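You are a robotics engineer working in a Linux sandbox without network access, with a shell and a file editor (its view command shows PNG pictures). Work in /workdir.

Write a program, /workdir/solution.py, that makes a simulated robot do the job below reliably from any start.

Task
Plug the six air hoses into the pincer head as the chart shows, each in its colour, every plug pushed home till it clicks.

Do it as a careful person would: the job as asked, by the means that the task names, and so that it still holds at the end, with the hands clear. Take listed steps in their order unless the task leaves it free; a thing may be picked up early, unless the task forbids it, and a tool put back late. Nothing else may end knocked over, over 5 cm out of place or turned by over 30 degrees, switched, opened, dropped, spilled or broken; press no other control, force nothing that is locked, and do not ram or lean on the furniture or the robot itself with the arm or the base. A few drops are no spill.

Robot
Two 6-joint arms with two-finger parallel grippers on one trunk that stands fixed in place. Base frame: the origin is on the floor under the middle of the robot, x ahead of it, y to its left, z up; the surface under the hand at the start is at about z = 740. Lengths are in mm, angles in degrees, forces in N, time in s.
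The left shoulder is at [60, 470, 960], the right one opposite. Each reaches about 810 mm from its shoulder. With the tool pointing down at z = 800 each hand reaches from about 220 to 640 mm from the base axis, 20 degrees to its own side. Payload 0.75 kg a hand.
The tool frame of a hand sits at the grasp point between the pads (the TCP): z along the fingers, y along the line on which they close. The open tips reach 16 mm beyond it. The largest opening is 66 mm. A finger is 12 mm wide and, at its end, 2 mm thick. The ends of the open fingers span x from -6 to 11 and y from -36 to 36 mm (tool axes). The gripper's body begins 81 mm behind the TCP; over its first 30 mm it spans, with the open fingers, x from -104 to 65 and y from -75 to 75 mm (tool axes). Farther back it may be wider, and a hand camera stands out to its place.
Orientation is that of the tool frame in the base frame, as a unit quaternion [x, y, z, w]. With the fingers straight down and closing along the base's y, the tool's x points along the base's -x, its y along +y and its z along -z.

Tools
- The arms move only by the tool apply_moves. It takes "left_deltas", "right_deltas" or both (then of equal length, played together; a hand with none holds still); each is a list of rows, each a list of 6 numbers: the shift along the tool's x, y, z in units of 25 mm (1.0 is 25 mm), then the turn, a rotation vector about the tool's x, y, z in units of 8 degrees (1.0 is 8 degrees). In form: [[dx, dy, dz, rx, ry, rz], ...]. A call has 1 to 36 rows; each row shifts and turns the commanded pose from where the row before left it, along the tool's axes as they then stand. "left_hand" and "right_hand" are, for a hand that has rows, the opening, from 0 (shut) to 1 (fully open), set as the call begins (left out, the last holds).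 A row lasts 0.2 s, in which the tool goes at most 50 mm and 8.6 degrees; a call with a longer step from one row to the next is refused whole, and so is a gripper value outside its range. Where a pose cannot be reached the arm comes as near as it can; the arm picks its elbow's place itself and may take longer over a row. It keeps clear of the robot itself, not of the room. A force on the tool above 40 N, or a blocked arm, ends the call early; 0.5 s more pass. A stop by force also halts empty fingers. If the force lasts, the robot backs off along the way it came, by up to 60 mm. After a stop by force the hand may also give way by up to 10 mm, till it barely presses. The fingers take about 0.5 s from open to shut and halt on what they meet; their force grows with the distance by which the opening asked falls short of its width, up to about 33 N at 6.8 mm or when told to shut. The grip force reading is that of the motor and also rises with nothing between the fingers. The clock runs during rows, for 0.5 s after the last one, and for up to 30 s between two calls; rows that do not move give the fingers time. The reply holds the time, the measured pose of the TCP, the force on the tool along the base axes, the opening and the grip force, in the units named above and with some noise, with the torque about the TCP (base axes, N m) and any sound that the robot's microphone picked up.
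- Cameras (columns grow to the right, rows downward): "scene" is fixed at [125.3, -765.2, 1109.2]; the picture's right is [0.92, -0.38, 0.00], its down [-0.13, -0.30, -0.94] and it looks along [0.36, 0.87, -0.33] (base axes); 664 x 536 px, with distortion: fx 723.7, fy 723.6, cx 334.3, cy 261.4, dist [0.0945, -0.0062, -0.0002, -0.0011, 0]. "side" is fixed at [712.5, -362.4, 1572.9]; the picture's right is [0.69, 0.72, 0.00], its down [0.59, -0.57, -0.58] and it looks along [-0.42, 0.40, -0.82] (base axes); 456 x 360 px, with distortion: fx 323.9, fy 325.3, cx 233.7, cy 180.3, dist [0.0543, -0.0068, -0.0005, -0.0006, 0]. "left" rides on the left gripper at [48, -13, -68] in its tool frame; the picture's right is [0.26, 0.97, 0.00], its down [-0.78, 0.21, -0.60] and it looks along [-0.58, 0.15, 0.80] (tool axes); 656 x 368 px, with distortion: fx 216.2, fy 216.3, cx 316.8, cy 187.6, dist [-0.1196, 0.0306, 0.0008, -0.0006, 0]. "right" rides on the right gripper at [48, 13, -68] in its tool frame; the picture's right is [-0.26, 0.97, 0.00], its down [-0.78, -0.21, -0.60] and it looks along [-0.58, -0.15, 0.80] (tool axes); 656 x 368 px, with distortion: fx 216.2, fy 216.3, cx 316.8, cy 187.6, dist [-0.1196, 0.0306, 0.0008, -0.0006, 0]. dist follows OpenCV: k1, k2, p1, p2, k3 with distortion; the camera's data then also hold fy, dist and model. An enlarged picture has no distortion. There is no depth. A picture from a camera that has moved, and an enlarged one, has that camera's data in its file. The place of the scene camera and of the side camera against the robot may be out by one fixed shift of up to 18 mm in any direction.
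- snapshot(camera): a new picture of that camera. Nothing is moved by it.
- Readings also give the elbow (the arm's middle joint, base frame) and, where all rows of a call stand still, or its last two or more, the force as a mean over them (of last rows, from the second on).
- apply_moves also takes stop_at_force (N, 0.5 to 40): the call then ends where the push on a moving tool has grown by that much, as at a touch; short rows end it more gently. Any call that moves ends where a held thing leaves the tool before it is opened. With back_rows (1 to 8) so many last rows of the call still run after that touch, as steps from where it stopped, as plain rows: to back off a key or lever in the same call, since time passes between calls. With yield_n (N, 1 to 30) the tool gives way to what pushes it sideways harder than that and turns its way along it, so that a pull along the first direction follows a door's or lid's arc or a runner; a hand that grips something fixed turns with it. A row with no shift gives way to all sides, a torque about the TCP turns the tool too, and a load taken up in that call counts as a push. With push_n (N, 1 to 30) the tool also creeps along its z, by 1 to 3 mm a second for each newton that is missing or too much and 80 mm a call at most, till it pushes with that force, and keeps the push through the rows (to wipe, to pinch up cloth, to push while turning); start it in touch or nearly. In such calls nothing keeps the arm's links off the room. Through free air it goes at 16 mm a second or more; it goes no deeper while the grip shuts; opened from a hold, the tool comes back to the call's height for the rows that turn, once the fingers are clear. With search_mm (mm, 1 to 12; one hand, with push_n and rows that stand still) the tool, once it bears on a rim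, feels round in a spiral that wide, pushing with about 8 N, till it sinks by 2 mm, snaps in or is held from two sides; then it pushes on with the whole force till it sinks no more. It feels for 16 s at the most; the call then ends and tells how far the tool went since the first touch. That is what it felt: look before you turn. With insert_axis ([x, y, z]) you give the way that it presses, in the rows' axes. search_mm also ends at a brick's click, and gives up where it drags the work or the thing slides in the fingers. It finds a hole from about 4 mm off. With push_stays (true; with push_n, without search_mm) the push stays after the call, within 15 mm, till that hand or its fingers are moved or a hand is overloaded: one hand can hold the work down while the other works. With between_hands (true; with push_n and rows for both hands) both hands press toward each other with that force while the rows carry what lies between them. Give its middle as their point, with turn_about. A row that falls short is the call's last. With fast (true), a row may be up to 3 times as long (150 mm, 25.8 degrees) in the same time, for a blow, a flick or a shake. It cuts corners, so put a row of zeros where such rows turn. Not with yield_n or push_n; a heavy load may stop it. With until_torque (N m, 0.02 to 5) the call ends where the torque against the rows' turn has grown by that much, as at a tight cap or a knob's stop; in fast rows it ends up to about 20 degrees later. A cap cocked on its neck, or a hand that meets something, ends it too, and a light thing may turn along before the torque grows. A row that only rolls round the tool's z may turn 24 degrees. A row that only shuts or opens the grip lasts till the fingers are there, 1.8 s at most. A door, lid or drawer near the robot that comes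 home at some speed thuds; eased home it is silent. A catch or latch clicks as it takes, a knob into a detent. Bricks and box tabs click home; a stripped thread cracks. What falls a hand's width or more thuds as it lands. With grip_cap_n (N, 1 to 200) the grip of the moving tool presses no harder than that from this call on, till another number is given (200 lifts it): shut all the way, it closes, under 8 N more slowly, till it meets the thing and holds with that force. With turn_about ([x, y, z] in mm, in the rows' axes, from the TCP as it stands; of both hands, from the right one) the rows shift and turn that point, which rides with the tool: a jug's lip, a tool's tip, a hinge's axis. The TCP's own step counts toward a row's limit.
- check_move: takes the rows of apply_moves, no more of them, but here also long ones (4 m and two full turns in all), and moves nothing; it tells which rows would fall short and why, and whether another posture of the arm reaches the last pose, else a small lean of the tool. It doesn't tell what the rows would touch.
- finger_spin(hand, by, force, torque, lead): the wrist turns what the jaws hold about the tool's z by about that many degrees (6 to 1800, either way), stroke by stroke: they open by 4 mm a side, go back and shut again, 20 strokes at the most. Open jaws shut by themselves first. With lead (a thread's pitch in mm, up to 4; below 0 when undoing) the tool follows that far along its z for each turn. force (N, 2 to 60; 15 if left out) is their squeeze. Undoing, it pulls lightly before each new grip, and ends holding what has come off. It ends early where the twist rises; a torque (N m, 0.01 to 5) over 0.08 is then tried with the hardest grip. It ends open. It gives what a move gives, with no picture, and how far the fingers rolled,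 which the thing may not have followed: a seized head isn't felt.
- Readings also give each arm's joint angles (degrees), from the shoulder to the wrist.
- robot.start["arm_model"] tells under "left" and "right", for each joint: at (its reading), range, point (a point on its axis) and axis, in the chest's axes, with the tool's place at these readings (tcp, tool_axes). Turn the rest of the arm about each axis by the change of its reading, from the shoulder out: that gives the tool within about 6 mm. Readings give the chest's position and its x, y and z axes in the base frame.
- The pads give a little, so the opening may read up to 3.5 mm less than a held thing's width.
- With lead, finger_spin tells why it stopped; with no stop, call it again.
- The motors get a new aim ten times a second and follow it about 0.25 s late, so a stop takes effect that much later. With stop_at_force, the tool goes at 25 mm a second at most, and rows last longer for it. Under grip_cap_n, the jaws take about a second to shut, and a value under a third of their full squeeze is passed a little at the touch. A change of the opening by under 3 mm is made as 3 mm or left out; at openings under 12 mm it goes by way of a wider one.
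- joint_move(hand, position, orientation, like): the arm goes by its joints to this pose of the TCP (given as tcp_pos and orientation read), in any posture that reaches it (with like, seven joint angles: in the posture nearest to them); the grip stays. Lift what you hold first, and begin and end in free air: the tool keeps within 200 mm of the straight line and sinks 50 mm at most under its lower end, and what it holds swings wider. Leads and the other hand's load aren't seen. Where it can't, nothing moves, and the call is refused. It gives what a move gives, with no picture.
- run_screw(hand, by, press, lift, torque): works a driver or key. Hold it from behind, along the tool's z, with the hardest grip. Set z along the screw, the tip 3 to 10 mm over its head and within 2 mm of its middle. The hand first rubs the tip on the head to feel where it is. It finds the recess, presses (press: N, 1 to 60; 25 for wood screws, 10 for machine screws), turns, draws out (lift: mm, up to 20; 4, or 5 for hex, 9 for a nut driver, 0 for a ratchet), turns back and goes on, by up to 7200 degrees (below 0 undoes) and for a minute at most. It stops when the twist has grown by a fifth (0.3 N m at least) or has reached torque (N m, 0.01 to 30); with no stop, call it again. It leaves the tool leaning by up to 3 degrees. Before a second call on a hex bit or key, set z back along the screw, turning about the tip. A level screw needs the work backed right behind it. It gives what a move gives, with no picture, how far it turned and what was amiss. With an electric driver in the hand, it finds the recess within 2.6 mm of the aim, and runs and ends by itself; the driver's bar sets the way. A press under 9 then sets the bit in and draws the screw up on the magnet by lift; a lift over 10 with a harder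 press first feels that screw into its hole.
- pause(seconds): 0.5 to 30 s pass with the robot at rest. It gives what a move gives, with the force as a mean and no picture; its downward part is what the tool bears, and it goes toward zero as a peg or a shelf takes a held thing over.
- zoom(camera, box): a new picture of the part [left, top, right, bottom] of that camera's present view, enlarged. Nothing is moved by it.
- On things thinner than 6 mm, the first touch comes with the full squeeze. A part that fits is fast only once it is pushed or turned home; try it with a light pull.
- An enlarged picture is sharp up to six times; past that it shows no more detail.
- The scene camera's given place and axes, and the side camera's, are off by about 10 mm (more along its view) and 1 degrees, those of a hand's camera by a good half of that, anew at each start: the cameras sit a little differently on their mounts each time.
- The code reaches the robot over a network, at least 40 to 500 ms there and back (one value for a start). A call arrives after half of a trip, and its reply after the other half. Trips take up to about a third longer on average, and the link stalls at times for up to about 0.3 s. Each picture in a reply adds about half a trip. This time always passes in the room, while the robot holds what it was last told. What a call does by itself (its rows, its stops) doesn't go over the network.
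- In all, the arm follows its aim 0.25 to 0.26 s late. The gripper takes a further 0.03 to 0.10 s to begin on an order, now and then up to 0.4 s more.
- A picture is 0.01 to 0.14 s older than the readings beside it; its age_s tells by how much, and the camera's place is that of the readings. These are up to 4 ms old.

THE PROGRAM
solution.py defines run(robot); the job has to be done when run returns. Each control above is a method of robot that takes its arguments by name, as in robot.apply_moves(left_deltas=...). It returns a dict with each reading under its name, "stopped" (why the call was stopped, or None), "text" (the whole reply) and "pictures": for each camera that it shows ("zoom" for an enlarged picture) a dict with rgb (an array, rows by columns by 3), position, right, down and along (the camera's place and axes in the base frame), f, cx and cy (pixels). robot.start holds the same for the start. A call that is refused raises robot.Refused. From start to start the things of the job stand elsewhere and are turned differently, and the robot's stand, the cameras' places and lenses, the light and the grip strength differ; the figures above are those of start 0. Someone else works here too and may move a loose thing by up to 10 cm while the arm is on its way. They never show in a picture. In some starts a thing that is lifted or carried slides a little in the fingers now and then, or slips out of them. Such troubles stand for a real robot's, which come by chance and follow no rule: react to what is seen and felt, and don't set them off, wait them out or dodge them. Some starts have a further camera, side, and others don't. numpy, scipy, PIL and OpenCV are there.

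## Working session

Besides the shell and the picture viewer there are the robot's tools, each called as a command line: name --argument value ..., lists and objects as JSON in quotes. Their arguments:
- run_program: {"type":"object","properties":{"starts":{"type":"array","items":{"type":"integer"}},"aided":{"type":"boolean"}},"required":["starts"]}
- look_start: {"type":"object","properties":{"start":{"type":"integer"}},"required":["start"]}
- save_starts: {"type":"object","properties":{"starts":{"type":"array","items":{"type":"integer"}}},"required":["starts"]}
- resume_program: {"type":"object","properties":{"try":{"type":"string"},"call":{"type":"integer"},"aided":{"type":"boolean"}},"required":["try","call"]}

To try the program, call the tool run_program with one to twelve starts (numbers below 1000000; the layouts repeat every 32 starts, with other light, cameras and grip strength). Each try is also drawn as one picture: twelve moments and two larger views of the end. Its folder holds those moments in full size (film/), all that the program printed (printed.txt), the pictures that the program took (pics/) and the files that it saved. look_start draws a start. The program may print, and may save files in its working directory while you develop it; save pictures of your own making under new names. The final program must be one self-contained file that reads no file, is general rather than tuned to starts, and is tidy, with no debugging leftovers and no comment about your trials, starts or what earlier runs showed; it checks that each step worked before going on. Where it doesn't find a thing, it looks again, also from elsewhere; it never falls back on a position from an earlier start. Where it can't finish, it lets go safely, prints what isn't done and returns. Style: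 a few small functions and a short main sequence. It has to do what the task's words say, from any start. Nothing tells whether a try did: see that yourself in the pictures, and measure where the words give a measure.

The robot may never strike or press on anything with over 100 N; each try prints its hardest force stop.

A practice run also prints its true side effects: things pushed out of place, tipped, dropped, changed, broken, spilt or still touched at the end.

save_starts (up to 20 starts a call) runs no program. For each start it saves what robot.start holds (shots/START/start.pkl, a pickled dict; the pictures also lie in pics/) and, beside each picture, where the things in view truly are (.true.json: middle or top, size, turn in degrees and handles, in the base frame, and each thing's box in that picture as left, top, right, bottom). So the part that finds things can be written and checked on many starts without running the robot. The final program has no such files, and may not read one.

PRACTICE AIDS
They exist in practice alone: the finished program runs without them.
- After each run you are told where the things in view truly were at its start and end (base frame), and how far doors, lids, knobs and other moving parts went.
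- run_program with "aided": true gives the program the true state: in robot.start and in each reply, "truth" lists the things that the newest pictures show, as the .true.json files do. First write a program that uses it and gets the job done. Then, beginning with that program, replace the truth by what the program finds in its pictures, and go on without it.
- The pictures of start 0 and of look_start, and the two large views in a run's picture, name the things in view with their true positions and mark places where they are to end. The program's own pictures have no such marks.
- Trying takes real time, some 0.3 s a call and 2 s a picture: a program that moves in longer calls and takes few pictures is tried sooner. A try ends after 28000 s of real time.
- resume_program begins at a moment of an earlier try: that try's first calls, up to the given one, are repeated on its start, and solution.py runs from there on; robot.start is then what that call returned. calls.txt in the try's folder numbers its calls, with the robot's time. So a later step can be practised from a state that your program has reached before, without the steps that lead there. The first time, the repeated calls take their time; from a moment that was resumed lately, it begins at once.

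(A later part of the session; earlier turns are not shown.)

```bash
cd /workdir; ls; wc -l src/*; cat src/00_head.py src/10_geo.py src/20_kin.py src/30_arm.py
```

```text
__pycache__
base.py
cal0.py
cn.sh
dev.py
devrun.py
e.py
e_full.py
exp0.py
heads.pkl
kin.py
lg.sh
lib.py
log.txt
m1.py
mk.sh
mont.py
old
pairs.py
pics
pk.py
plot.py
runs
shots
show.py
solution.py
src
start0
t.py
t2.py
truth.py
v
vis0.py
vis1.py
   27 src/00_head.py
   52 src/10_geo.py
   54 src/20_kin.py
  148 src/30_arm.py
   84 src/40_view.py
   84 src/50_plug.py
  102 src/60_cell.py
   53 src/65_find.py
  144 src/70_pick.py
  111 src/75_insert.py
   54 src/80_job.py
  913 total
import functools

import cv2
import numpy as np
from scipy.optimize import least_squares
from scipy.spatial.transform import Rotation
import pickle  #D
np.set_printoptions(suppress=True, precision=1, linewidth=200)  #D
LOG = open('log.txt', 'a')  #D
def log(*a): print(*a, file=LOG, flush=True)  #D

# The chart, middle hoses first, each with the arm that takes it to the numbered row.
CHART = [("3", "TOE red", "left"), ("5", "TOE blue", "right"), ("2", "LEFT red", "right"),
         ("4", "RIGHT red", "left"), ("1", "LEFT blue", "right"), ("6", "RIGHT blue", "left")]

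# The head's frame: origin in the middle of the numbered row, x towards the pincers, z up.
PORTS = {str(i + 1): (0, 100 - 40 * i) for i in range(6)}
PORTS.update({f"{name} {colour}": (x, y) for colour, x in (("red", 67), ("blue", 132))
              for name, y in (("LEFT", 95), ("TOE", 0), ("RIGHT", -95))})
PORTS = {name: np.array([x, y, 0.0]) for name, (x, y) in PORTS.items()}
HOLES = np.array(list(PORTS.values()))
TABLE = -43.0
# Solid parts as (x from, x to, y from, y to, top).
BLOCKS = np.array([(-52, 215, -148, 148, -35), (-47, 16, -118, 118, 0)]
                  + [(50, 148, y - 18, y + 18, 0) for y in (-95, 0, 95)]
                  + [(148, 215, y - 14, y + 14, -6) for y in (-95, 0, 95)]
                  + [(x, 450, -220, 220, top) for x, top in ((255, 55), (295, 155), (335, 240))], float)


# ---------------------------------------------------------------- geometry

X, Y, Z = np.eye(3)


def frame(R=np.eye(3), p=(0, 0, 0)):
    M = np.eye(4)
    M[:3, :3], M[:3, 3] = R, p
    return M


def inv(M):
    return frame(M[:3, :3].T, -M[:3, :3].T @ M[:3, 3])


def rot(axis, degrees=1):
    return cv2.Rodrigues(np.radians(degrees) * np.asarray(axis, float))[0]


def to_vec(M):
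    return np.r_[M[:3, 3], np.degrees(cv2.Rodrigues(M[:3, :3])[0].ravel())]


def from_vec(v):
    return frame(rot(v[3:]), v[:3])


def apply(M, points):
    return np.asarray(points) @ M[:3, :3].T + M[:3, 3]


def shifted(M, v):
    return frame(M[:3, :3], M[:3, 3] + v)


def norm(v):
    return np.linalg.norm(v, axis=-1)


def unit(v):
    return v / (norm(v)[..., None] + 1e-12)


def heading(v):
    return np.degrees(np.arctan2(v[1], v[0]))


def leaning(yaw, tilt, roll=0):
    """Fingers down, leaning by tilt towards yaw; the camera is underneath at roll 0, on top at 180."""
    return rot(Z, yaw) @ rot(Y, -tilt) @ np.diag([-1.0, 1, -1]) @ rot(Z, roll)


# ---------------------------------------------------------------- kinematics

SIGN = {"left": -1, "right": 1}
UPPER, FORE, HAND = np.hypot(300, 60), 300.0, 199.7
LOW, HIGH = np.array([[-170, -100, 5, -168, 12, -168], [170, 68, 172, 168, 121, 168.0]])
REACH = 596
STAND = np.array([172, 825])  # the robot's own stand reaches this far ahead and this high
STIFFNESS = np.array([50, 270, 225, 45, 45, 15.0])


def shoulder(side):
    return np.array([60, -470 * SIGN[side], 960.0])


def forward(side, q):
    s = SIGN[side]
    upper = rot(Z, s * q[0]) @ rot(Y, q[1])
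    fore = upper @ rot(Y, q[2])
    R = fore @ rot(Z, s * q[3]) @ rot(Y, q[4]) @ rot(Z, s * q[5])
    return frame(R, shoulder(side) + upper @ [60, 0, 300] + FORE * fore[:, 2] + HAND * R[:, 2])


def inverse(side, M):
    """Joint angles with the elbow up and the wrist unflipped; a pose too far away is approached."""
    s, w = SIGN[side], M[:3, 3] - HAND * M[:3, 2] - shoulder(side)
    d = min(norm(w), REACH + 6)
    zenith = np.arctan2(norm(w[:2]), w[2])
    upper = np.degrees(zenith - np.arccos((UPPER ** 2 + d * d - FORE ** 2) / (2 * UPPER * d)) - np.arctan(0.2))
    fore = np.degrees(zenith + np.arccos((FORE ** 2 + d * d - UPPER ** 2) / (2 * FORE * d)))
    R = (rot(Z, heading(w)) @ rot(Y, fore)).T @ M[:3, :3]
    return np.array([s * heading(w), upper, fore - upper, s * heading(R[:2, 2]),
                     np.degrees(np.arccos(np.clip(R[2, 2], -1, 1))), s * heading(R[2, :2] * [-1, 1])])


def lead_for(side, q, point, force):
    """Degrees by which the joints must be aimed ahead for a point of the tool to push with this force."""
    torques = [(apply(forward(side, q + e), point) - apply(forward(side, q - e), point)) @ force / 1000 / np.radians(2)
               for e in np.eye(6)]
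    return np.degrees(torques / STIFFNESS)


@functools.lru_cache
def hand_outline(opening):
    """Points on the hand's outer edges in the tool frame."""
    w, edges = opening / 2, []
    for y in (-27, 0, 27):
        edges += [[(-40, y, -80), (-104, y, -98), (-116, y, -121), (-75, y, -140), (-35, y, -200)],
                  [(30, y, -75), (54, y, -72), (62, y, -83), (35, y, -200)]]
    for s, t in ((1, 1), (1, -1), (-1, 1), (-1, -1)):
        edges += [[(4 + 5 * t, s * (w + 2), 16), (3 + 13 * t, s * (w + 13), -13), (28 * t, s * (w + 21), -50),
                   (24 * t, 77 * s, -73), (24 * t, 77 * s, -99)], [(4 + 5 * t, s * w, 16), (28 * t, s * w, -50)]]
    return np.vstack([np.linspace(a, b, 6) for edge in edges for a, b in zip(edge, edge[1:])])


# ---------------------------------------------------------------- arms

class Trouble(Exception):
    """A step did not work out."""


def camera_pose(picture):
    U, _, V = np.linalg.svd(np.array([picture["right"], picture["down"], picture["along"]]).T)
    return frame(U @ V, picture["position"])


class Arm:
    """One arm in the head's frame. Its true pose is the reading corrected by the calibration."""

    def __init__(self, robot, side, plugged):
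        self.robot, self.side, self.sign, self.plugged = robot, side, SIGN[side], plugged
        self.lens, self.gaps = robot.start["pictures"][side], [np.zeros(3)]
        self.read(robot.start)
        self.base, self.offsets = frame(p=(-400, 0, TABLE - 740)), np.zeros(6)
        turn = inv(self.tcp) @ camera_pose(self.lens)
        self.mount = self.nominal_mount = frame(turn[:3, :3], (47.5, 12.6 * self.sign, -67.6))
        self.other = self.held = None

    def read(self, reply):
        """Take in a reply. The TCP's reading is shifted to agree with the places that pictures give."""
        turn = Rotation.from_quat(reply[self.side + "_orientation"]).as_matrix()
        self.tcp = frame(turn, reply[self.side + "_tcp_pos"])
        self.reading = inverse(self.side, shifted(self.tcp, np.median(self.gaps, 0)))
        self.force = np.array(reply.get(self.side + "_mean force", reply[self.side + "_contact_force"]))
        self.width = reply[self.side + "_gripper_width"]
        self.reply = reply

    @property
    def q(self):
        return self.reading + self.offsets

    @property
    def pose(self):
        return self.at(self.q)

    @property
    def plug(self):
        """The held plug in the head's frame (held is the same in the tool's frame)."""
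        return self.held.moved(self.pose)

    def at(self, q):
        return self.base @ forward(self.side, q)

    def joints(self, M):
        return inverse(self.side, inv(self.base) @ M)

    def azimuth(self, point):
        """The heading from the shoulder to a point."""
        return heading(point - apply(self.base, shoulder(self.side)))

    def room(self, M):
        """About how many degrees the arm is from a joint limit or from its stand; negative if out of reach."""
        reading = self.joints(M) - self.offsets
        stretch = REACH - norm(apply(inv(self.base) @ M, -HAND * Z) - shoulder(self.side))
        stand = (apply(forward(self.side, reading), hand_outline(66))[:, [0, 2]] - STAND).max(1).min()
        return min((reading - LOW).min(), (HIGH - reading).min(), stretch / 2, stand / 2)

    def with_wrist(self, q, position):
        """Keep the wrist angles of q and bring the TCP to position with the first three joints."""
        q = q.copy()
        for _ in range(10):
            q[:3] += 0.7 * (self.joints(frame(self.at(q)[:3, :3], position)) - q)[:3]
        return q

    def rows(self, waypoints, step, start=None):
        """Rows through joint waypoints. Starting from the measured pose takes up what the joints lag."""
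        rows, q0 = [], self.reading if start is None else start - self.offsets
        for q1 in np.reshape(waypoints, (-1, 6)) - self.offsets:
            gap = to_vec(inv(forward(self.side, q0)) @ forward(self.side, q1))
            n = int(max(norm(gap[:3]) / step, norm(gap[3:]) / 6.5, abs(q1 - q0).max() / 10)) + 1
            poses = [forward(self.side, q) for q in np.linspace(q0, q1, n + 1)]
            rows += [(to_vec(inv(a) @ b) / [25, 25, 25, 8, 8, 8]).tolist() for a, b in zip(poses, poses[1:])]
            q0 = q1
        self.target = self.at(q0 + self.offsets)[:3, 3]  #D
        return rows

    def play(self, waypoints, opening=None, still=1, step=30, start=None):
        options = {} if opening is None else {self.side + "_hand": opening / 66}
        send({self: self.rows(waypoints, step, start)}, still, **options)

    def line(self, M):
        """Joint waypoints that take the TCP along a straight line."""
        gap = to_vec(inv(self.pose) @ M)
        n = int(max(norm(gap[:3]) / 20, norm(gap[3:]) / 6)) + 1
        return [self.joints(self.pose @ from_vec(gap * k / n)) for k in range(1, n + 1)]

    def straight(self, M, **options):
        self.play(self.line(M), **options)

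    def settle(self, M, tolerance=1.0, tries=5):
        """Reach M precisely. Every joint arrives the way it turns in a descent, so its friction repeats."""
        q = self.joints(M)
        rise = self.joints(shifted(M, 8 * Z)) - q
        back = q + rise + np.where(abs(rise) > 0.05, np.sign(rise), -1) * [1.2, 1.0, 0.9, 1.0, 1.0, 1.0]
        for attempt in range(tries):
            start = self.q if attempt < 2 else (self.q + q) / 2
            self.play([back, back, *np.linspace(back, q, 4)], start=start)
            if norm((self.pose[:3, 3] - M[:3, 3]) * [1, 1, 0.6]) < tolerance:
                break

    def zoom(self, box):
        """An undistorted picture with the calibrated camera pose."""
        picture = self.robot.zoom(camera=self.side, box=[int(b) for b in box])["pictures"]["zoom"]
        tcp = camera_pose(picture) @ inv(self.nominal_mount)
        self.gaps.append(tcp[:3, 3] - self.tcp[:3, 3])
        reading = inverse(self.side, tcp)
        return View(picture, reading, self.at(reading + self.offsets) @ self.mount)

    def look(self, point, radius):
        """An enlarged picture round a point."""
        p = apply(inv(self.pose @ self.mount), point)
        rows, columns = self.lens["rgb"].shape[:2]
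        half = np.clip(radius * self.lens["f"] / p[2], 55, 240) * np.array([1, rows / columns])
        middle = p[:2] / p[2] * self.lens["f"] + [self.lens["cx"], self.lens["cy"]]
        middle = np.clip(middle, half, [columns, rows] - half)
        return self.zoom(np.r_[middle - half, middle + half])


def send(rows, still=1, **options):
    """Play the rows of one arm or of both. A stop, or a plug that is no longer held, is trouble."""
    first = next(iter(rows))
    count = max(map(len, rows.values())) + still
    for i in range(0, count, 36):
        deltas = {arm.side + "_deltas": (own + [[0.0] * 6] * count)[i:min(i + 36, count)] for arm, own in rows.items()}
        reply = first.robot.apply_moves(**deltas, **options)
        for arm in (first, first.other):
            arm.read(reply)
        odd = [l for l in reply['text'].split('\n') if not l.startswith(('time_s', 'left_', 'right_', 'chest', 'left joints', 'right joints'))]  #D
        for a in rows: log('  ', a.side[0], reply['time_s'], 'p', a.pose[:3, 3], 'e', a.pose[:3, 3] - a.target, 'F', a.force, 'q', a.q.round().astype(int), 'w', a.width, reply['stopped'] or '', *odd)  #D
        lost = [arm for arm in (first, first.other) if arm.held and arm.width < 8]
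        for arm in lost:
            arm.held = None
        if lost or reply["stopped"]:
            raise Trouble(reply["stopped"] or "a plug slipped out of the fingers")


def both_arms(robot):
    plugged = []
    left, right = Arm(robot, "left", plugged), Arm(robot, "right", plugged)
    left.other, right.other = right, left
    return {"left": left, "right": right}
```

```bash
cd /workdir; cat src/40_view.py src/50_plug.py
```

```text
# ---------------------------------------------------------------- pictures

class View:
    """A picture and the pose of the camera that took it."""

    def __init__(self, picture, reading, pose):
        self.rgb, self.f = picture["rgb"], picture["f"]
        self.centre = np.array([picture["cx"], picture["cy"]])
        self.reading, self.pose = reading, pose
        self.smooth = cv2.GaussianBlur(self.rgb.astype(np.float32), (0, 0), 0.8)

    @property
    def eye(self):
        return self.pose[:3, 3]

    def project(self, points, pose=None):
        p = apply(inv(self.pose if pose is None else pose), points)
        return p[..., :2] / np.maximum(p[..., 2:], 1) * self.f + self.centre

    def rays(self, pixels):
        p = (np.asarray(pixels, float) - self.centre) / self.f
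        return np.concatenate([p, np.ones_like(p[..., :1])], -1) @ self.pose[:3, :3].T

    def on_level(self, pixels, z):
        d = self.rays(pixels)
        return self.eye + d * (z - self.eye[2]) / d[..., 2:]

    def sample(self, pixels, image=None):
        """Colours (or another image) at these pixels; NaN outside the picture."""
        image = self.smooth if image is None else image
        u = pixels.reshape(-1, pixels.shape[-2], 2).astype(np.float32)
        parts = [cv2.remap(image, v, None, cv2.INTER_LINEAR, borderValue=(np.nan,) * 3)
                 for v in np.array_split(u, len(u) // 30000 + 1)]
        return np.concatenate(parts).reshape(pixels.shape[:-1] + image.shape[2:])


def dark_spots(view, size=27):
    """Centres of small, dark, elliptical spots."""
    grey = cv2.GaussianBlur(view.rgb.astype(np.float32).max(2), (0, 0), 0.7)
    around = cv2.morphologyEx(grey, cv2.MORPH_CLOSE, cv2.getStructuringElement(cv2.MORPH_ELLIPSE, (size, size)))
    mask = ((grey < 0.68 * around) & (around > 50)).astype(np.uint8)
    spots = []
    for contour in cv2.findContours(mask, cv2.RETR_LIST, cv2.CHAIN_APPROX_NONE)[0]:
        if len(contour) >= 8:
            middle, (a, b), _ = cv2.fitEllipse(contour)
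            if 0.3 * b < a and b < size and abs(cv2.contourArea(contour) / (np.pi * a * b / 4) - 1) < 0.1:
                spots.append(middle)
    return np.reshape(spots, (-1, 2))


def match_holes(view, camera, spots, index):
    """Refine the camera's pose in the head's frame, given the spot that shows each hole (-1: none)."""
    seen = index >= 0
    fit = least_squares(lambda v: (view.project(HOLES[seen], camera @ from_vec(v)) - spots[index[seen]]).ravel(),
                        np.zeros(6), loss="soft_l1", f_scale=0.4)
    camera = camera @ from_vec(fit.x)
    gaps = norm(view.project(HOLES, camera)[:, None] - spots)
    return camera, np.where(gaps.min(1) < 1.5, gaps.argmin(1), -1)


def find_head(view):
    """The camera's pose in the head's frame from the pattern of the ports, or None."""
    spots = dark_spots(view)
    if len(spots) < 6:
        return None
    seen = view.on_level(spots, 0) @ [1, 1j, 0]
    model, matches = HOLES @ [1, 1j, 0], set()
    for a, b in zip(*np.triu_indices(len(model), 1)):
        scale = (seen - seen[:, None]) / (model[b] - model[a])
        for i, j in zip(*np.nonzero((abs(abs(scale) - 1) < 0.22) & (abs(np.angle(scale)) < 0.5))):
            gaps = abs((seen[i] + scale[i, j] * (model - model[a]))[:, None] - seen)
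            matches.add((np.clip(1 - gaps.min(1) / 8, 0, 1).sum(), tuple(np.where(gaps.min(1) < 8, gaps.argmin(1), -1))))
    best, most = None, 5
    for index in list(dict.fromkeys(index for _, index in sorted(matches, reverse=True)))[:5]:
        camera, index = view.pose, np.array(index)
        for _ in range(2):
            if (index >= 0).sum() >= 5:
                camera, index = match_holes(view, camera, spots, index)
        found = index >= 0
        if found.sum() > most and found[6:].sum() >= 2 and found[:6].sum() >= 2:
            best, most = camera, found.sum()
    return best


# ---------------------------------------------------------------- plugs

TINT = {"red": np.array([1.0, -0.7, -0.3]), "blue": np.array([-0.8, -0.1, 0.9])}
TIP, SHOULDER, RADIUS = 21.0, 9.0, 6.8
HUE, DARK, ANY = range(3)


class Plug:
    """A plug's colour, its centre, and its axis, which points to the tip."""

    def __init__(self, colour, centre, axis, score=0):
        self.colour, self.centre, self.axis, self.score = colour, centre, axis, score

    def at(self, s):
        return self.centre + s * self.axis

    def moved(self, M):
        return Plug(self.colour, apply(M, self.centre), M[:3, :3] @ self.axis, self.score)
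    def __repr__(self): return f'{self.colour}{self.centre}h{heading(self.axis):.0f}p{np.degrees(np.arcsin(self.axis[2])):.0f}s{self.score:.2f}'  #D


def plug_edges():
    """Edges of a plug: along its axis, radius, place across it, outward step (along, radial), kind."""
    edges = []
    for t in np.linspace(-0.8, 0.8, 7):
        edges += [(s, RADIUS, t, out, 0, kind) for s, out, kind in ((-8, 1, HUE), (3, -1, DARK), (5, 1, DARK), (9, 1, ANY))]
    for t in (-1, 1):
        edges += [(s, RADIUS, t, 0, 1, HUE) for s in (-16.5, -15, -13, -11, -9.5)]
        edges += [(s, RADIUS + s + 18, t, -0.7, 0.7, HUE) for s in (-19, -20)]
        edges += [(s, RADIUS, t, 0, 1, DARK) for s in (3.7, 4.3)] + [(s, RADIUS, t, 0, 1, ANY) for s in (6, 7, 8)]
        edges += [(s, 2.95, t, 0, 1, ANY) for s in (12, 14, 16, 18)] + [(20, 2, t, 0.7, 0.7, ANY)]
    return np.array(edges, float)


EDGES = plug_edges()


def on_plug(eye, centre, axis, places):
    """Points on the side of the plug that faces the eye, for many poses at once."""
    centre, axis = centre[..., None, :], axis[..., None, :]
    towards = eye - centre - ((eye - centre) * axis).sum(-1, keepdims=True) * axis
    s, r, t = places.T[:3, :, None]
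    angle = np.arcsin(t) * (1 - 2 / np.pi * r / np.maximum(norm(towards)[..., None], 20))
    return centre + s * axis + r * (np.cos(angle) * unit(towards) + np.sin(angle) * np.cross(axis, unit(towards)))


def edge_strength(view, colour, centre, axis, width):
    """For each pose and edge, how clearly the picture shows it (about 0 to 1)."""
    width = max(width, 1.2 * np.median(norm(centre - view.eye)) / view.f)
    step = np.c_[EDGES[:, 3:5], np.zeros(len(EDGES))] * width
    inner, outer = (view.sample(view.project(on_plug(view.eye, centre, axis, EDGES[:, :3] + k * step))) for k in (-1, 1))
    change = np.nan_to_num(np.log((inner + 12) / (outer + 12)))
    return np.tanh(np.select([EDGES[:, 5] == HUE, EDGES[:, 5] == DARK],
                             [change @ TINT[colour] / 0.6, -change.mean(-1) / 0.5], norm(change) / 0.8))


def fit_plug(views, guess, spread, penalty=lambda centres, axes: 0, rounds=20):
    """Search round a guess for the pose whose edges show best in these views."""
    random = np.random.default_rng(0)
    mean, cov = np.r_[guess.centre, guess.axis], np.diag(np.square(np.repeat(spread, 3)))
    for width in np.r_[np.geomspace(1.2, 0.22, rounds - 4), [0.22] * 4]:
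        poses = random.multivariate_normal(mean, cov, 500)
        poses[0] = mean
        poses[:, 3:] = unit(poses[:, 3:])
        scores = np.mean([edge_strength(view, guess.colour, poses[:, :3], poses[:, 3:], width) for view in views], (0, 2))
        best = np.argsort(penalty(poses[:, :3], poses[:, 3:]) - scores)[:40]
        mean = poses[best].mean(0)
        cov = 0.25 * cov + 0.9 * np.cov(poses[best].T)
    return Plug(guess.colour, mean[:3], unit(mean[3:]), scores[best].mean())


def find_hole(view, point):
    """Where the picture shows the port expected at point, and how much of its rim is in sight."""
    grid = np.arange(-4, 4.1, 0.2)
    middles = point + np.stack(np.meshgrid(grid, grid, [0]), -1).reshape(-1, 1, 3)
    rim = np.array([rot(Z, a) @ X for a in range(0, 360, 15)])
    inner, outer = (np.nan_to_num(view.sample(view.project(middles + r * rim)).min(-1)) for r in (2.9, 4.3))
    contrast = np.tanh((outer - inner) / (np.median(outer) + 5) / 0.3)
    score = contrast.mean(1)
    top = score > score.max() - 0.03
    ray = unit(middles[top].mean((0, 1)) - view.eye)
    return view.eye + ray * (ray @ (point - view.eye)), (contrast[score.argmax()] > 0.25).mean()
```

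```bash
cd /workdir; cat src/60_cell.py src/65_find.py
```

```text
# ---------------------------------------------------------------- moving about

def ground(points, plugged=(), margin=0, loops=0):
    """Height of what stands under these points: the solids grown sideways by margin, plugs raised by loops."""
    plugs = [(x - 7, x + 7, y - 7, y + 7, 31 + loops) for x, y, _ in (PORTS[name] for name in plugged)]
    boxes = np.vstack([BLOCKS, np.reshape(plugs, (-1, 5))])
    p = np.asarray(points)[..., None, :2]
    inside = ((p > boxes[:, [0, 2]] - margin) & (p < boxes[:, [1, 3]] + margin)).all(-1)
    return np.where(inside, boxes[:, 4], TABLE).max(-1)


def clearance(M, opening, *surroundings):
    """Height of the hand above the things under it."""
    points = apply(M, hand_outline(opening))
    return (points[:, 2] - ground(points, *surroundings)).min()


def route(arm, M, n, gap):
    """Joint waypoints to M: the TCP on a straight line, raised where the hand needs it."""
    joints, line = np.linspace(arm.q, arm.joints(M), n), np.linspace(arm.pose[:3, 3], M[:3, 3], n)
    lack = [gap - clearance(arm.at(arm.with_wrist(q, p)), arm.width, arm.plugged, 20, 50) for q, p in zip(joints, line)]
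    steps = abs(np.arange(n) - np.arange(n)[:, None])
    lift = np.clip((lack - 15.0 * np.maximum(steps - 1, 0)).max(1), 0, None)
    if lift.max() > 0: log('route', arm.side, n, 'lift', lift.max().round(), lift[0].round(), lift[-1].round())  #D
    return [arm.with_wrist(q, p + up * Z) for q, p, up in zip(joints, line, lift)] + [joints[-1]]


def travel(goals, gap=25, opening=None, still=1):
    """Take one arm or both through free air to their goals."""
    n = 2 + int(max(max(norm((M - arm.pose)[:3, 3]) / 25, abs(arm.joints(M) - arm.q).max() / 5.5) for arm, M in goals.items()))
    options = {arm.side + "_hand": opening / 66 for arm in goals if opening and not arm.held}
    send({arm: arm.rows(route(arm, M, n, gap), 30) for arm, M in goals.items()}, still, **options)


def park(*arms):
    goals = {arm: arm.base @ frame(leaning(20 * arm.sign, 0), (300, -420 * arm.sign, 1000)) for arm in arms}
    if any(norm((M - arm.pose)[:3, 3]) > 20 for arm, M in goals.items()):
        travel(goals, gap=60)


# ---------------------------------------------------------------- calibration

def locate_head(arms):
    """Find the head roughly and make it the origin for both arms. Gives the arm that saw it."""
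    for side, x, y in (("left", 0, 40), ("right", 0, -40), ("left", 70, 110), ("right", 70, -110),
                       ("left", -60, 0), ("right", -60, 0)):
        arm = arms[side]
        travel({arm: frame(leaning(20 * arm.sign, 10), (x, y, 170))}, opening=66, still=3)
        view = arm.zoom([100, 0, 540, 250])
        camera = find_head(view)
        if camera is not None:
            change = camera @ inv(view.pose)
            for each in arms.values():
                each.base = frame(rot(Z, heading(change[:2, 0])), change[:3, 3] * [1, 1, 0]) @ each.base
            return arm
        park(arm)
    raise Trouble("the pincer head was not found")


def facing(arm, R, point, distance, aside=0):
    """The tool pose with turn R whose camera sees the point above the fingers."""
    return frame(R, point - R @ apply(arm.mount, distance * unit(np.array([aside, -0.35, 1]))))


def calibrate(arm):
    """Look at the ports from many sides; fit the arm's base, joint offsets and camera mount to that."""
    sightings = []
    for yaw, tilt, roll in ((-30, 5, 0), (0, 30, 0), (0, 0, 0), (20, -20, 0), (50, 10, 0), (80, 30, 0), (90, 0, 0),
                            (110, 15, 0), (130, 25, 0), (130, 10, 180), (130, 40, 180), (100, 20, 180),
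                            (95, 45, 180), (70, 40, 180), (0, 45, 180), (-10, 25, 180)):
        poses = [facing(arm, leaning(yaw * arm.sign, tilt, roll), np.array([x, y * arm.sign, 0]), distance)
                 for x, y, distance in ((50, -10, 190), (40, -40, 170), (40, -60, 210), (30, -70, 160), (0, -100, 190))]
        poses = [M for M in poses if arm.room(M) > 3 and clearance(M, 66, (), 30) > 50]
        if poses:
            travel({arm: poses[0]}, gap=55, opening=66, still=3)
            view = arm.zoom([110, 0, 530, 236])
            sightings.append((view.reading, find_head(view)))
    log('sight', [int(c is not None) for r, c in sightings])  #D
    sightings = [(reading, camera) for reading, camera in sightings if camera is not None]
    if len(sightings) < 4:
        raise Trouble(f"the {arm.side} hand's camera did not see the head often enough")

    def residuals(x):
        gaps = [to_vec(inv(from_vec(x[:6]) @ arm.base @ forward(arm.side, reading + x[6:12])
                           @ arm.nominal_mount @ from_vec(x[12:])) @ camera) for reading, camera in sightings]
        likely = [30, 30, 5, 0.5, 0.5, 5] + [1, 1, 1, 2, 2, 2] + [6, 6, 8, 0.8, 0.8, 0.8]
        return np.r_[np.ravel(np.multiply(gaps, [5, 5, 5, 20, 20, 20])), x / likely]

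    fit = least_squares(residuals, np.zeros(18), loss="soft_l1", f_scale=2)
    x = fit.x
    arm.base, arm.offsets, arm.mount = from_vec(x[:6]) @ arm.base, x[6:12], arm.nominal_mount @ from_vec(x[12:])
    log('cal', arm.side, len(sightings), inv(arm.base)[:3, 3], x, 'res %.2f %.2f' % (np.median(abs(fit.fun[:-18])) / 5, abs(fit.fun[:-18]).max() / 5))  #D


def set_up(arms):
    park(*arms.values())
    first = locate_head(arms)
    for arm in sorted(arms.values(), key=lambda a: a is not first):
        calibrate(arm)
        park(arm)


# ---------------------------------------------------------------- finding loose plugs

def sleeve_spots(view, colour, distance):
    """Pixels where there is a patch of this colour as thick as a plug's sleeve."""
    scale = view.f / distance
    tint = np.clip(view.smooth @ TINT[colour] / np.percentile(view.smooth, 75), 0, None).astype(np.float32)
    disc = lambda mm: cv2.getStructuringElement(cv2.MORPH_ELLIPSE, (int(mm * scale) | 1,) * 2)
    thick = cv2.morphologyEx(tint, cv2.MORPH_OPEN, disc(6))
    patch = cv2.GaussianBlur(thick - cv2.morphologyEx(thick, cv2.MORPH_OPEN, disc(24)), (0, 0), 2 * scale)
    rows, columns = np.nonzero((patch == cv2.dilate(patch, disc(16))) & (patch > 0.06))
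    return np.c_[columns, rows][np.argsort(-patch[rows, columns])[:14]]


def resting(centres, axes):
    """A mild penalty for poses in which a plug would not lie flat on what is under it."""
    return 0.03 * np.tanh(abs(centres[:, 2] - ground(centres) - RADIUS) / 4) + 0.03 * np.tanh(abs(axes[:, 2]) / 0.1)


def plug_at(view, colour, pixel):
    """The best lying plug whose sleeve is at this pixel."""
    sleeves = [view.on_level(pixel, level + RADIUS) for level in (0, -35, TABLE)]
    sleeve = next((p for p in sleeves if ground(p, (), 3) + RADIUS >= p[2] - 1), sleeves[-1])
    poses = np.array([np.r_[sleeve + rot(Z, a) @ [13.5 + along, across, 0], rot(Z, a) @ X]
                      for a in range(0, 360, 12) for along in (-3, -1.5, 0, 1.5, 3) for across in (-2, 0, 2)])
    best = poses[edge_strength(view, colour, poses[:, :3], poses[:, 3:], 1.3).mean(1).argmax()]
    return fit_plug([view], Plug(colour, best[:3], best[3:]), (1.5, 0.1), resting, rounds=10)


def lying_plugs(arm, colour, place):
    """Look from above at a place, and give the plugs of this colour that lie there."""
    poses = [frame(leaning(yaw * arm.sign, 42, 180), place + [x, -100 * arm.sign, 150])
             for yaw in (90, 70) for x in (0, -30, -60, -90)]
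    travel({arm: max(poses, key=lambda M: min(arm.room(M), 4))}, opening=66, still=3)
    view = arm.zoom([90, 0, 566, 268])
    plugs = [plug_at(view, colour, pixel) for pixel in sleeve_spots(view, colour, view.eye[2] - TABLE)]
    keep(view, 'survey', plugs)  #D
    return [plug for plug in plugs if plug.score > 0.33 and ground(plug.centre, arm.plugged, 12) <= 0]


def hanging_plug(views, colour, near):
    """The best plug that hangs near this point, or None. The second view tells how far it is from the first."""
    first, second = views
    distance, plugs = norm(first.eye - near), []
    for ray in unit(first.rays(sleeve_spots(first, colour, distance))):
        seen = fit_plug([first], Plug(colour, first.eye + distance * ray - 13.5 * Z, -Z), (6, 0.1), rounds=14)
        if seen.score > 0.25:
            centres = first.eye + np.outer(distance + np.arange(-70, 70), unit(seen.centre - first.eye))
            centre = centres[edge_strength(second, colour, centres, seen.axis + 0 * centres, 1.2).mean(1).argmax()]
            plugs.append(fit_plug(views, Plug(colour, centre, seen.axis), (1.5, 0.1)))
    log('hanging', near, plugs)  #D
    return max((plug for plug in plugs if plug.score > 0.36), key=lambda plug: plug.score, default=None)
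```

```bash
cd /workdir; cat src/70_pick.py src/75_insert.py src/80_job.py
```

```text
# ---------------------------------------------------------------- picking a hose up

FINGER_END, GRIP_AT, OPENING = np.array([4.0, 0, 16.3]), -4.0, 24


def grasp_pose(plug, lean, bank, roll):
    """The tool leans by lean towards the plug's tip and is banked about the plug's axis."""
    pitch = np.degrees(np.arcsin(plug.axis[2]))
    R = rot(plug.axis, bank) @ leaning(heading(plug.axis), lean + pitch, roll)
    down = unit(R[:, 2] - (R[:, 2] @ plug.axis) * plug.axis)
    depth = RADIUS - 0.3 - 5 * abs(np.sin(np.radians(lean))) - (OPENING / 2 - 1) * abs(np.sin(np.radians(bank)))
    return frame(R, plug.at(GRIP_AT) + depth * down - R @ FINGER_END)


def ends_towards_robot(arm, plug, plugs):
    """Whether the hose's other plug lies beside this one on the robot's side."""
    return any(norm(plug.centre - 44 * arm.sign * np.cross(plug.axis, Z) - other.centre) < 14 for other in plugs)


def grasps(arm, plug, far_end):
    """The ways to take a lying plug, as (cost, style, whether the grip will do for plugging in)."""
    direct = [(42, bank, 180) for bank in (0, -8, 8, -16, 16) if far_end]
    other = [(lean, bank, roll) for lean in (0, 20, -20) for bank in (0, -8, 8, -16, 16, -24, 24) for roll in (180, 0)]
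    for style in direct + other:
        M = grasp_pose(plug, *style)
        if min(arm.room(M), arm.room(shifted(M, 30 * Z))) > 3 and clearance(M, OPENING, arm.plugged, 4) > -3:
            extra = 0 if style in direct else 30 + 20 * far_end + abs(style[0]) / 5 + 3 * (style[2] == 0)
            yield abs(style[1]) + extra, style, style in direct


def shut_on(arm, plug):
    """Shut the fingers and make sure that the plug is between them."""
    arm.play([], opening=0, still=5)
    if not 10 < arm.width < 14.5:
        raise Trouble("the fingers missed the plug")
    arm.held = plug.moved(inv(arm.pose))
    log('shut', arm.held.centre, arm.held.axis * 10)  #D


def pick(arm, plug, style):
    """Check a lying plug from close by and take it. Tells whether there was one."""
    travel({arm: shifted(grasp_pose(plug, *style), 30 * Z)}, gap=15, opening=OPENING, still=3)
    view = arm.look(plug.centre, 50)
    log('near', plug, style)  #D
    plug = fit_plug([view], plug, (3, 0.1), resting)
    log('near', plug); keep(view, 'near', plug)  #D
    if plug.score < 0.4:
        return False
    M = grasp_pose(plug, *style)
    arm.settle(shifted(M, 16 * Z), 1.5)
    arm.straight(M, step=5)
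    shut_on(arm, plug)
    return True


def pick_hose(arm, colour):
    """Take a loose hose by one plug, searching this arm's side first. Gives the arm and whether its grip will do."""
    for arm, x, y in ((arm, 50, 260), (arm, 50, 260), (arm.other, 50, 260), (arm, 70, 30), (arm.other, 70, 30),
                      (arm, 170, 340), (arm.other, 170, 340), (arm, -60, 340), (arm.other, -60, 340)):
        park(arm.other)
        plugs = lying_plugs(arm, colour, np.array([x, -y * arm.sign, 0]))
        doubt = lambda plug: 30 * max(0, 1 - plug.score / 0.45) / 0.25 + 60 * (ground(plug.centre, (), 5) > TABLE)
        options = [(cost + doubt(plug) - 0.45 * plug.centre[0], plug, style, direct) for plug in plugs
                   for cost, style, direct in grasps(arm, plug, ends_towards_robot(arm, plug, plugs))]
        log('plugs', plugs)  #D
        if options:
            _, plug, style, direct = min(options, key=lambda option: option[0])
            if pick(arm, plug, style):
                return arm, direct
    raise Trouble(f"no loose {colour} hose was found")


# ---------------------------------------------------------------- getting the other end

GOOD_GRIP = Plug(None, np.array([8.5, 0, 14]), unit(np.array([0.743, 0, 0.669])))


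def holding(held, yaw, tip, axis=-Z):
    """The tool pose, leaning towards yaw, that gives the held plug this axis and puts its tip at this point."""
    R = leaning(yaw, 90 - heading(held.axis[[0, 2]]))
    R = rot(np.degrees(np.cross(R @ held.axis, axis))) @ R
    return frame(R, tip - R @ held.at(TIP))


def meeting_place(arm):
    """Where the free end of a hose is to hang: between the arms, above the finished hoses."""
    return apply(arm.base, (350, 0, 0)) * [1, 1, 0] + 205 * Z


def hanging_pose(arm):
    """The tool pose that points the held plug upwards, with the hose hanging down to the meeting place."""
    R = leaning(85 * arm.sign, 80, 180 if arm.held.axis[0] > 0 else 0)
    return frame(R, meeting_place(arm) + 335 * Z + 55 * (R @ arm.held.axis) * [1, 1, 0] - R @ arm.held.centre)


def hang(arm):
    """Lift the hose clear by the held plug, then carry it to the meeting place."""
    M = hanging_pose(arm)
    arm.straight(shifted(arm.pose, 60 * Z), step=15)
    line = np.linspace([*arm.pose[:2, 3], M[2, 3]], M[:3, 3] - 230 * arm.sign * Y, 10)
    travel({arm: max((frame(M[:3, :3], p) for p in line), key=lambda above: min(arm.room(above), 4))})
    travel({arm: M})


def close_in(arm, plug, yaw):
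    """Come up to an upright plug along the fingers and take it."""
    M = holding(GOOD_GRIP, yaw, plug.at(TIP), plug.axis)
    travel({arm: M @ frame(p=-55 * Z)}, opening=32)
    for distance in (32, 14, 0):
        arm.straight(M @ frame(p=-distance * Z), step=6)
    shut_on(arm, plug)


def catch(arm):
    """Take the plug that hangs from the other hand, and bring that hand down beside this one."""
    spot, views = meeting_place(arm), []
    for yaw, swing_time in ((45, 10), (85, 0.5)):
        travel({arm: facing(arm, leaning(yaw * arm.sign, 48), spot, 200)}, opening=66)
        arm.robot.pause(seconds=swing_time)
        views.append(arm.look(spot, 100))
        keep(views[-1], 'hang', spot)  #D
    plug = hanging_plug(views, arm.other.held.colour, spot)
    if plug is None:
        raise Trouble("the hose's free end was not seen")
    close_in(arm, plug, 75 * arm.sign)
    R = leaning(-75 * arm.sign, 48, 0 if arm.other.held.axis[0] > 0 else 180)
    travel({arm.other: frame(R, plug.centre + [-70, 110 * arm.sign, 20])})


def hand_over(arm):
    """Let the other hand lift the hose, and leave this hand's plug hanging under it."""
    travel({arm.other: hanging_pose(arm.other), arm: frame(arm.pose[:3, :3], meeting_place(arm) + [0, -30 * arm.sign, 45])})
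    peek(arm, meeting_place(arm) + 150 * Z, 300, 'scene')  #D
    let_go(arm)
    arm.robot.pause(seconds=5)


def let_go(arm):
    """Open the fingers and draw them back."""
    arm.held = None
    arm.play([], opening=max(arm.width, 28), still=3)
    arm.straight(shifted(arm.pose, -60 * arm.pose[:3, 2] + 30 * Z))


# ---------------------------------------------------------------- plugging in

HOVER, FINGER_CORNER = 130, np.array([9, 0, 16.3])


def best_yaw(arm, port):
    """The cost and the direction of the best way for this arm to lean over a port."""
    options = [(np.inf, None)]
    for yaw in range(0, 121 * arm.sign, 10 * arm.sign):
        M = holding(arm.held or GOOD_GRIP, yaw, PORTS[port] - 8 * Z)
        room = min(arm.room(shifted(M, z * Z)) for z in (0, 30, HOVER))
        if room > 2:
            points = apply(M, hand_outline(OPENING))
            crowding = sum(np.exp(-norm((points - PORTS[name] - 35 * Z) * [1, 1, 0.7]).min() / 25)
                           for name in arm.plugged if name != port)
            options.append((100 * crowding + 60 / room + abs(abs(yaw) - 70) / 10, yaw))
    return min(options, key=lambda option: option[0])


def watching(arm, point, yaw):
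    """A pose from which this arm sees, past its own plug, a point that the other one leans over at this yaw."""
    R = leaning(arm.sign * max(65, 120 - abs(yaw)), 48)
    poses = (facing(arm, R, point, distance, -0.33 * arm.sign) for distance in (200, 230, 260))
    return max(poses, key=lambda M: min(arm.room(M), 3))


def measure(arm):
    """Find with both cameras how the plug sits in the fingers."""
    plug, tool = arm.plug, arm.pose
    views = [eye.look(plug.centre, 46) for eye in (arm, arm.other)]
    between_pads = lambda centres, axes: (apply(inv(tool), centres)[:, 1] / 8) ** 2 + (axes @ tool[:3, 1] / 0.3) ** 2
    fits = [fit_plug(views, plug, spread, between_pads) for spread in ((1, 0.03), (2.5, 0.1), (4, 0.2))]
    arm.held = max(fits, key=lambda fit: fit.score).moved(inv(tool))
    log('held', arm.held.centre, 'tip', arm.held.at(TIP), 'ang %.1f %.1f' % (heading(arm.held.axis[[0, 2]]), np.degrees(arm.held.axis[1])), [round(float(f.score), 2) for f in fits])  #D
    for v in views: keep(v, 'held', arm.plug)  #D


def press(arm, M, point, forces, farthest):
    """Push down (or pull up) along the vertical through M, force by force, till the tool has gone so far or a
    snap is heard. Drift is met by a side force, so that the plug does not jam. Tells whether it snapped."""
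    aim, side, snapped = arm.q, np.zeros(3), False
    for force in [*forces, 0]:
        off = arm.pose[:3, 3] - M[:3, 3]
        side = np.clip(side - 0.6 * off * [1, 1, 0], -7, 7)
        if snapped or abs(off[2]) > farthest or abs(arm.force[2]) > 35:
            force, side = 0, 0 * side
        q = arm.joints(shifted(M, (off[2] - np.sign(force)) * Z))
        start, aim = aim, q + lead_for(arm.side, q, point, side - force * Z)
        arm.play(np.linspace(start, aim, 4)[1:], start=start)
        log('     press', force, 'sunk %.1f' % (M[2, 3] - arm.pose[2, 3]), side)  #D
        snapped = snapped or "snap" in arm.reply["text"]
        if force == 0:
            return snapped


def start_plug(arm, port):
    """Bring the held plug over a port and push it in as far as it goes easily. Tells whether it snapped."""
    hole, (cost, yaw) = PORTS[port], best_yaw(arm, port)
    log('PORT', port, arm.side, yaw, round(cost))  #D
    if yaw is None:
        raise Trouble(f"port {port} is out of reach")
    M = holding(arm.held, yaw, hole + HOVER * Z)
    travel({arm: M, arm.other: watching(arm.other, hole + (HOVER + TIP) * Z, yaw)}, still=3)
    measure(arm)
    M = holding(arm.held, yaw, hole)
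    arm.straight(shifted(M, 16 * Z), step=15)
    arm.settle(shifted(M, 3 * Z), 0.8)
    keep(arm.look(hole + 15 * Z, 60), 'above', arm.plug, hole); log('above', arm.plug.at(TIP) - hole)  #D
    arm.straight(shifted(M, -3 * Z), step=2)
    snapped = press(arm, M, arm.held.at(TIP), (4, 8, 12), 6.5)
    log('started', arm.plug.at(TIP) - hole)  #D
    if arm.plug.at(TIP)[2] > -5:
        raise Trouble(f"the plug did not enter port {port}")
    arm.plugged.append(port)
    return snapped


def push_home(arm, port):
    """Shut the fingers round the hose behind the started plug and push on the plug's back till it snaps."""
    R, back, arm.held = arm.pose[:3, :3], arm.plug.at(-TIP)[2], None
    M = frame(R, PORTS[port] + (back + 4) * Z + 1 * unit(R[:, 2] * [1, 1, 0]) - R @ FINGER_CORNER)
    for attempt in range(3):
        arm.play([], opening=22, still=3)
        arm.settle(M, 1.2, 3)
        arm.play([], opening=0, still=4)
        if press(arm, M, FINGER_CORNER, (7, 12, 16, 20, 23, 26, 26, 28, 28, 30, 32, 34), 13):
            return
    raise Trouble(f"the plug in port {port} did not click")


def plug_in(arm, port):
    if not start_plug(arm, port):
        push_home(arm, port)
    log('HOME', port)  #D
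    let_go(arm)


def relay(arm, port, colour):
    """Pass a plug to the other hand by standing it loosely in a free port that both can reach."""
    free = [name for name in "123456" if name not in arm.plugged and best_yaw(arm, name)[1] is not None]
    stand = min(free, key=lambda name: norm(PORTS[name] - PORTS[port]))
    start_plug(arm, stand)
    plug = Plug(colour, PORTS[stand] + arm.plug.centre * Z, -Z)
    let_go(arm)
    yaw = best_yaw(arm.other, stand)[1]
    travel({arm: watching(arm, plug.centre + 100 * Z, yaw)})
    close_in(arm.other, plug, yaw)
    arm.other.straight(shifted(arm.other.pose, 60 * Z), step=6)
    arm.plugged.remove(stand)


# ---------------------------------------------------------------- the job

def back_off(arms):
    """After trouble: raise both hands, keeping what they hold."""
    for arm in arms.values():
        if arm.pose[2, 3] < 120:
            arm.straight(shifted(arm.pose, 50 * Z), step=15) if arm.held else let_go(arm)


def take_hose(arms, colour, side):
    """Get both plugs of a hose into the hands. Gives the arm whose end is to go into the numbered row."""
    holders = [arm for arm in arms.values() if arm.held]
    arm, direct = (holders[0], True) if holders else pick_hose(arms[side], colour)
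    hang(arm)
    catch(arm.other)
    if direct and abs(heading(arm.held.axis[[0, 2]]) - 42) < 12:
        return arm
    hand_over(arm)
    catch(arm)
    return arm.other


def connect(arms, number, ring, side):
    """Plug one hose in; after trouble, go on from what the hands hold and what is in place."""
    colour, plugged, first = ring.split()[1], arms[side].plugged, arms[side]
    for attempt in range(6):
        try:
            if ring not in plugged:
                if not (first.held and first.other.held):
                    first = take_hose(arms, colour, side)
                if best_yaw(first.other, ring)[1] is None:
                    first = first.other
                plug_in(first.other, ring)
            arm = first if first.held else first.other
            if not arm.held:
                return False
            if best_yaw(arm, number)[1] is None:
                relay(arm, number, colour)
                arm = arm.other
            plug_in(arm, number)
            return True
        except Trouble as trouble:
            print(f"hose {number}: {trouble}")
            log('TROUBLE', trouble)  #D
            peek(first, [50, 0, 100], 450, 'scene')  #D
            back_off(arms)
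    return False


def work_order(arms):
    """The chart's hoses, an outer one that needs a free port to change hands being brought forward."""
    return CHART[:2] + sorted(CHART[2:], key=lambda hose: best_yaw(arms[hose[2]], hose[0])[1] is not None)
```

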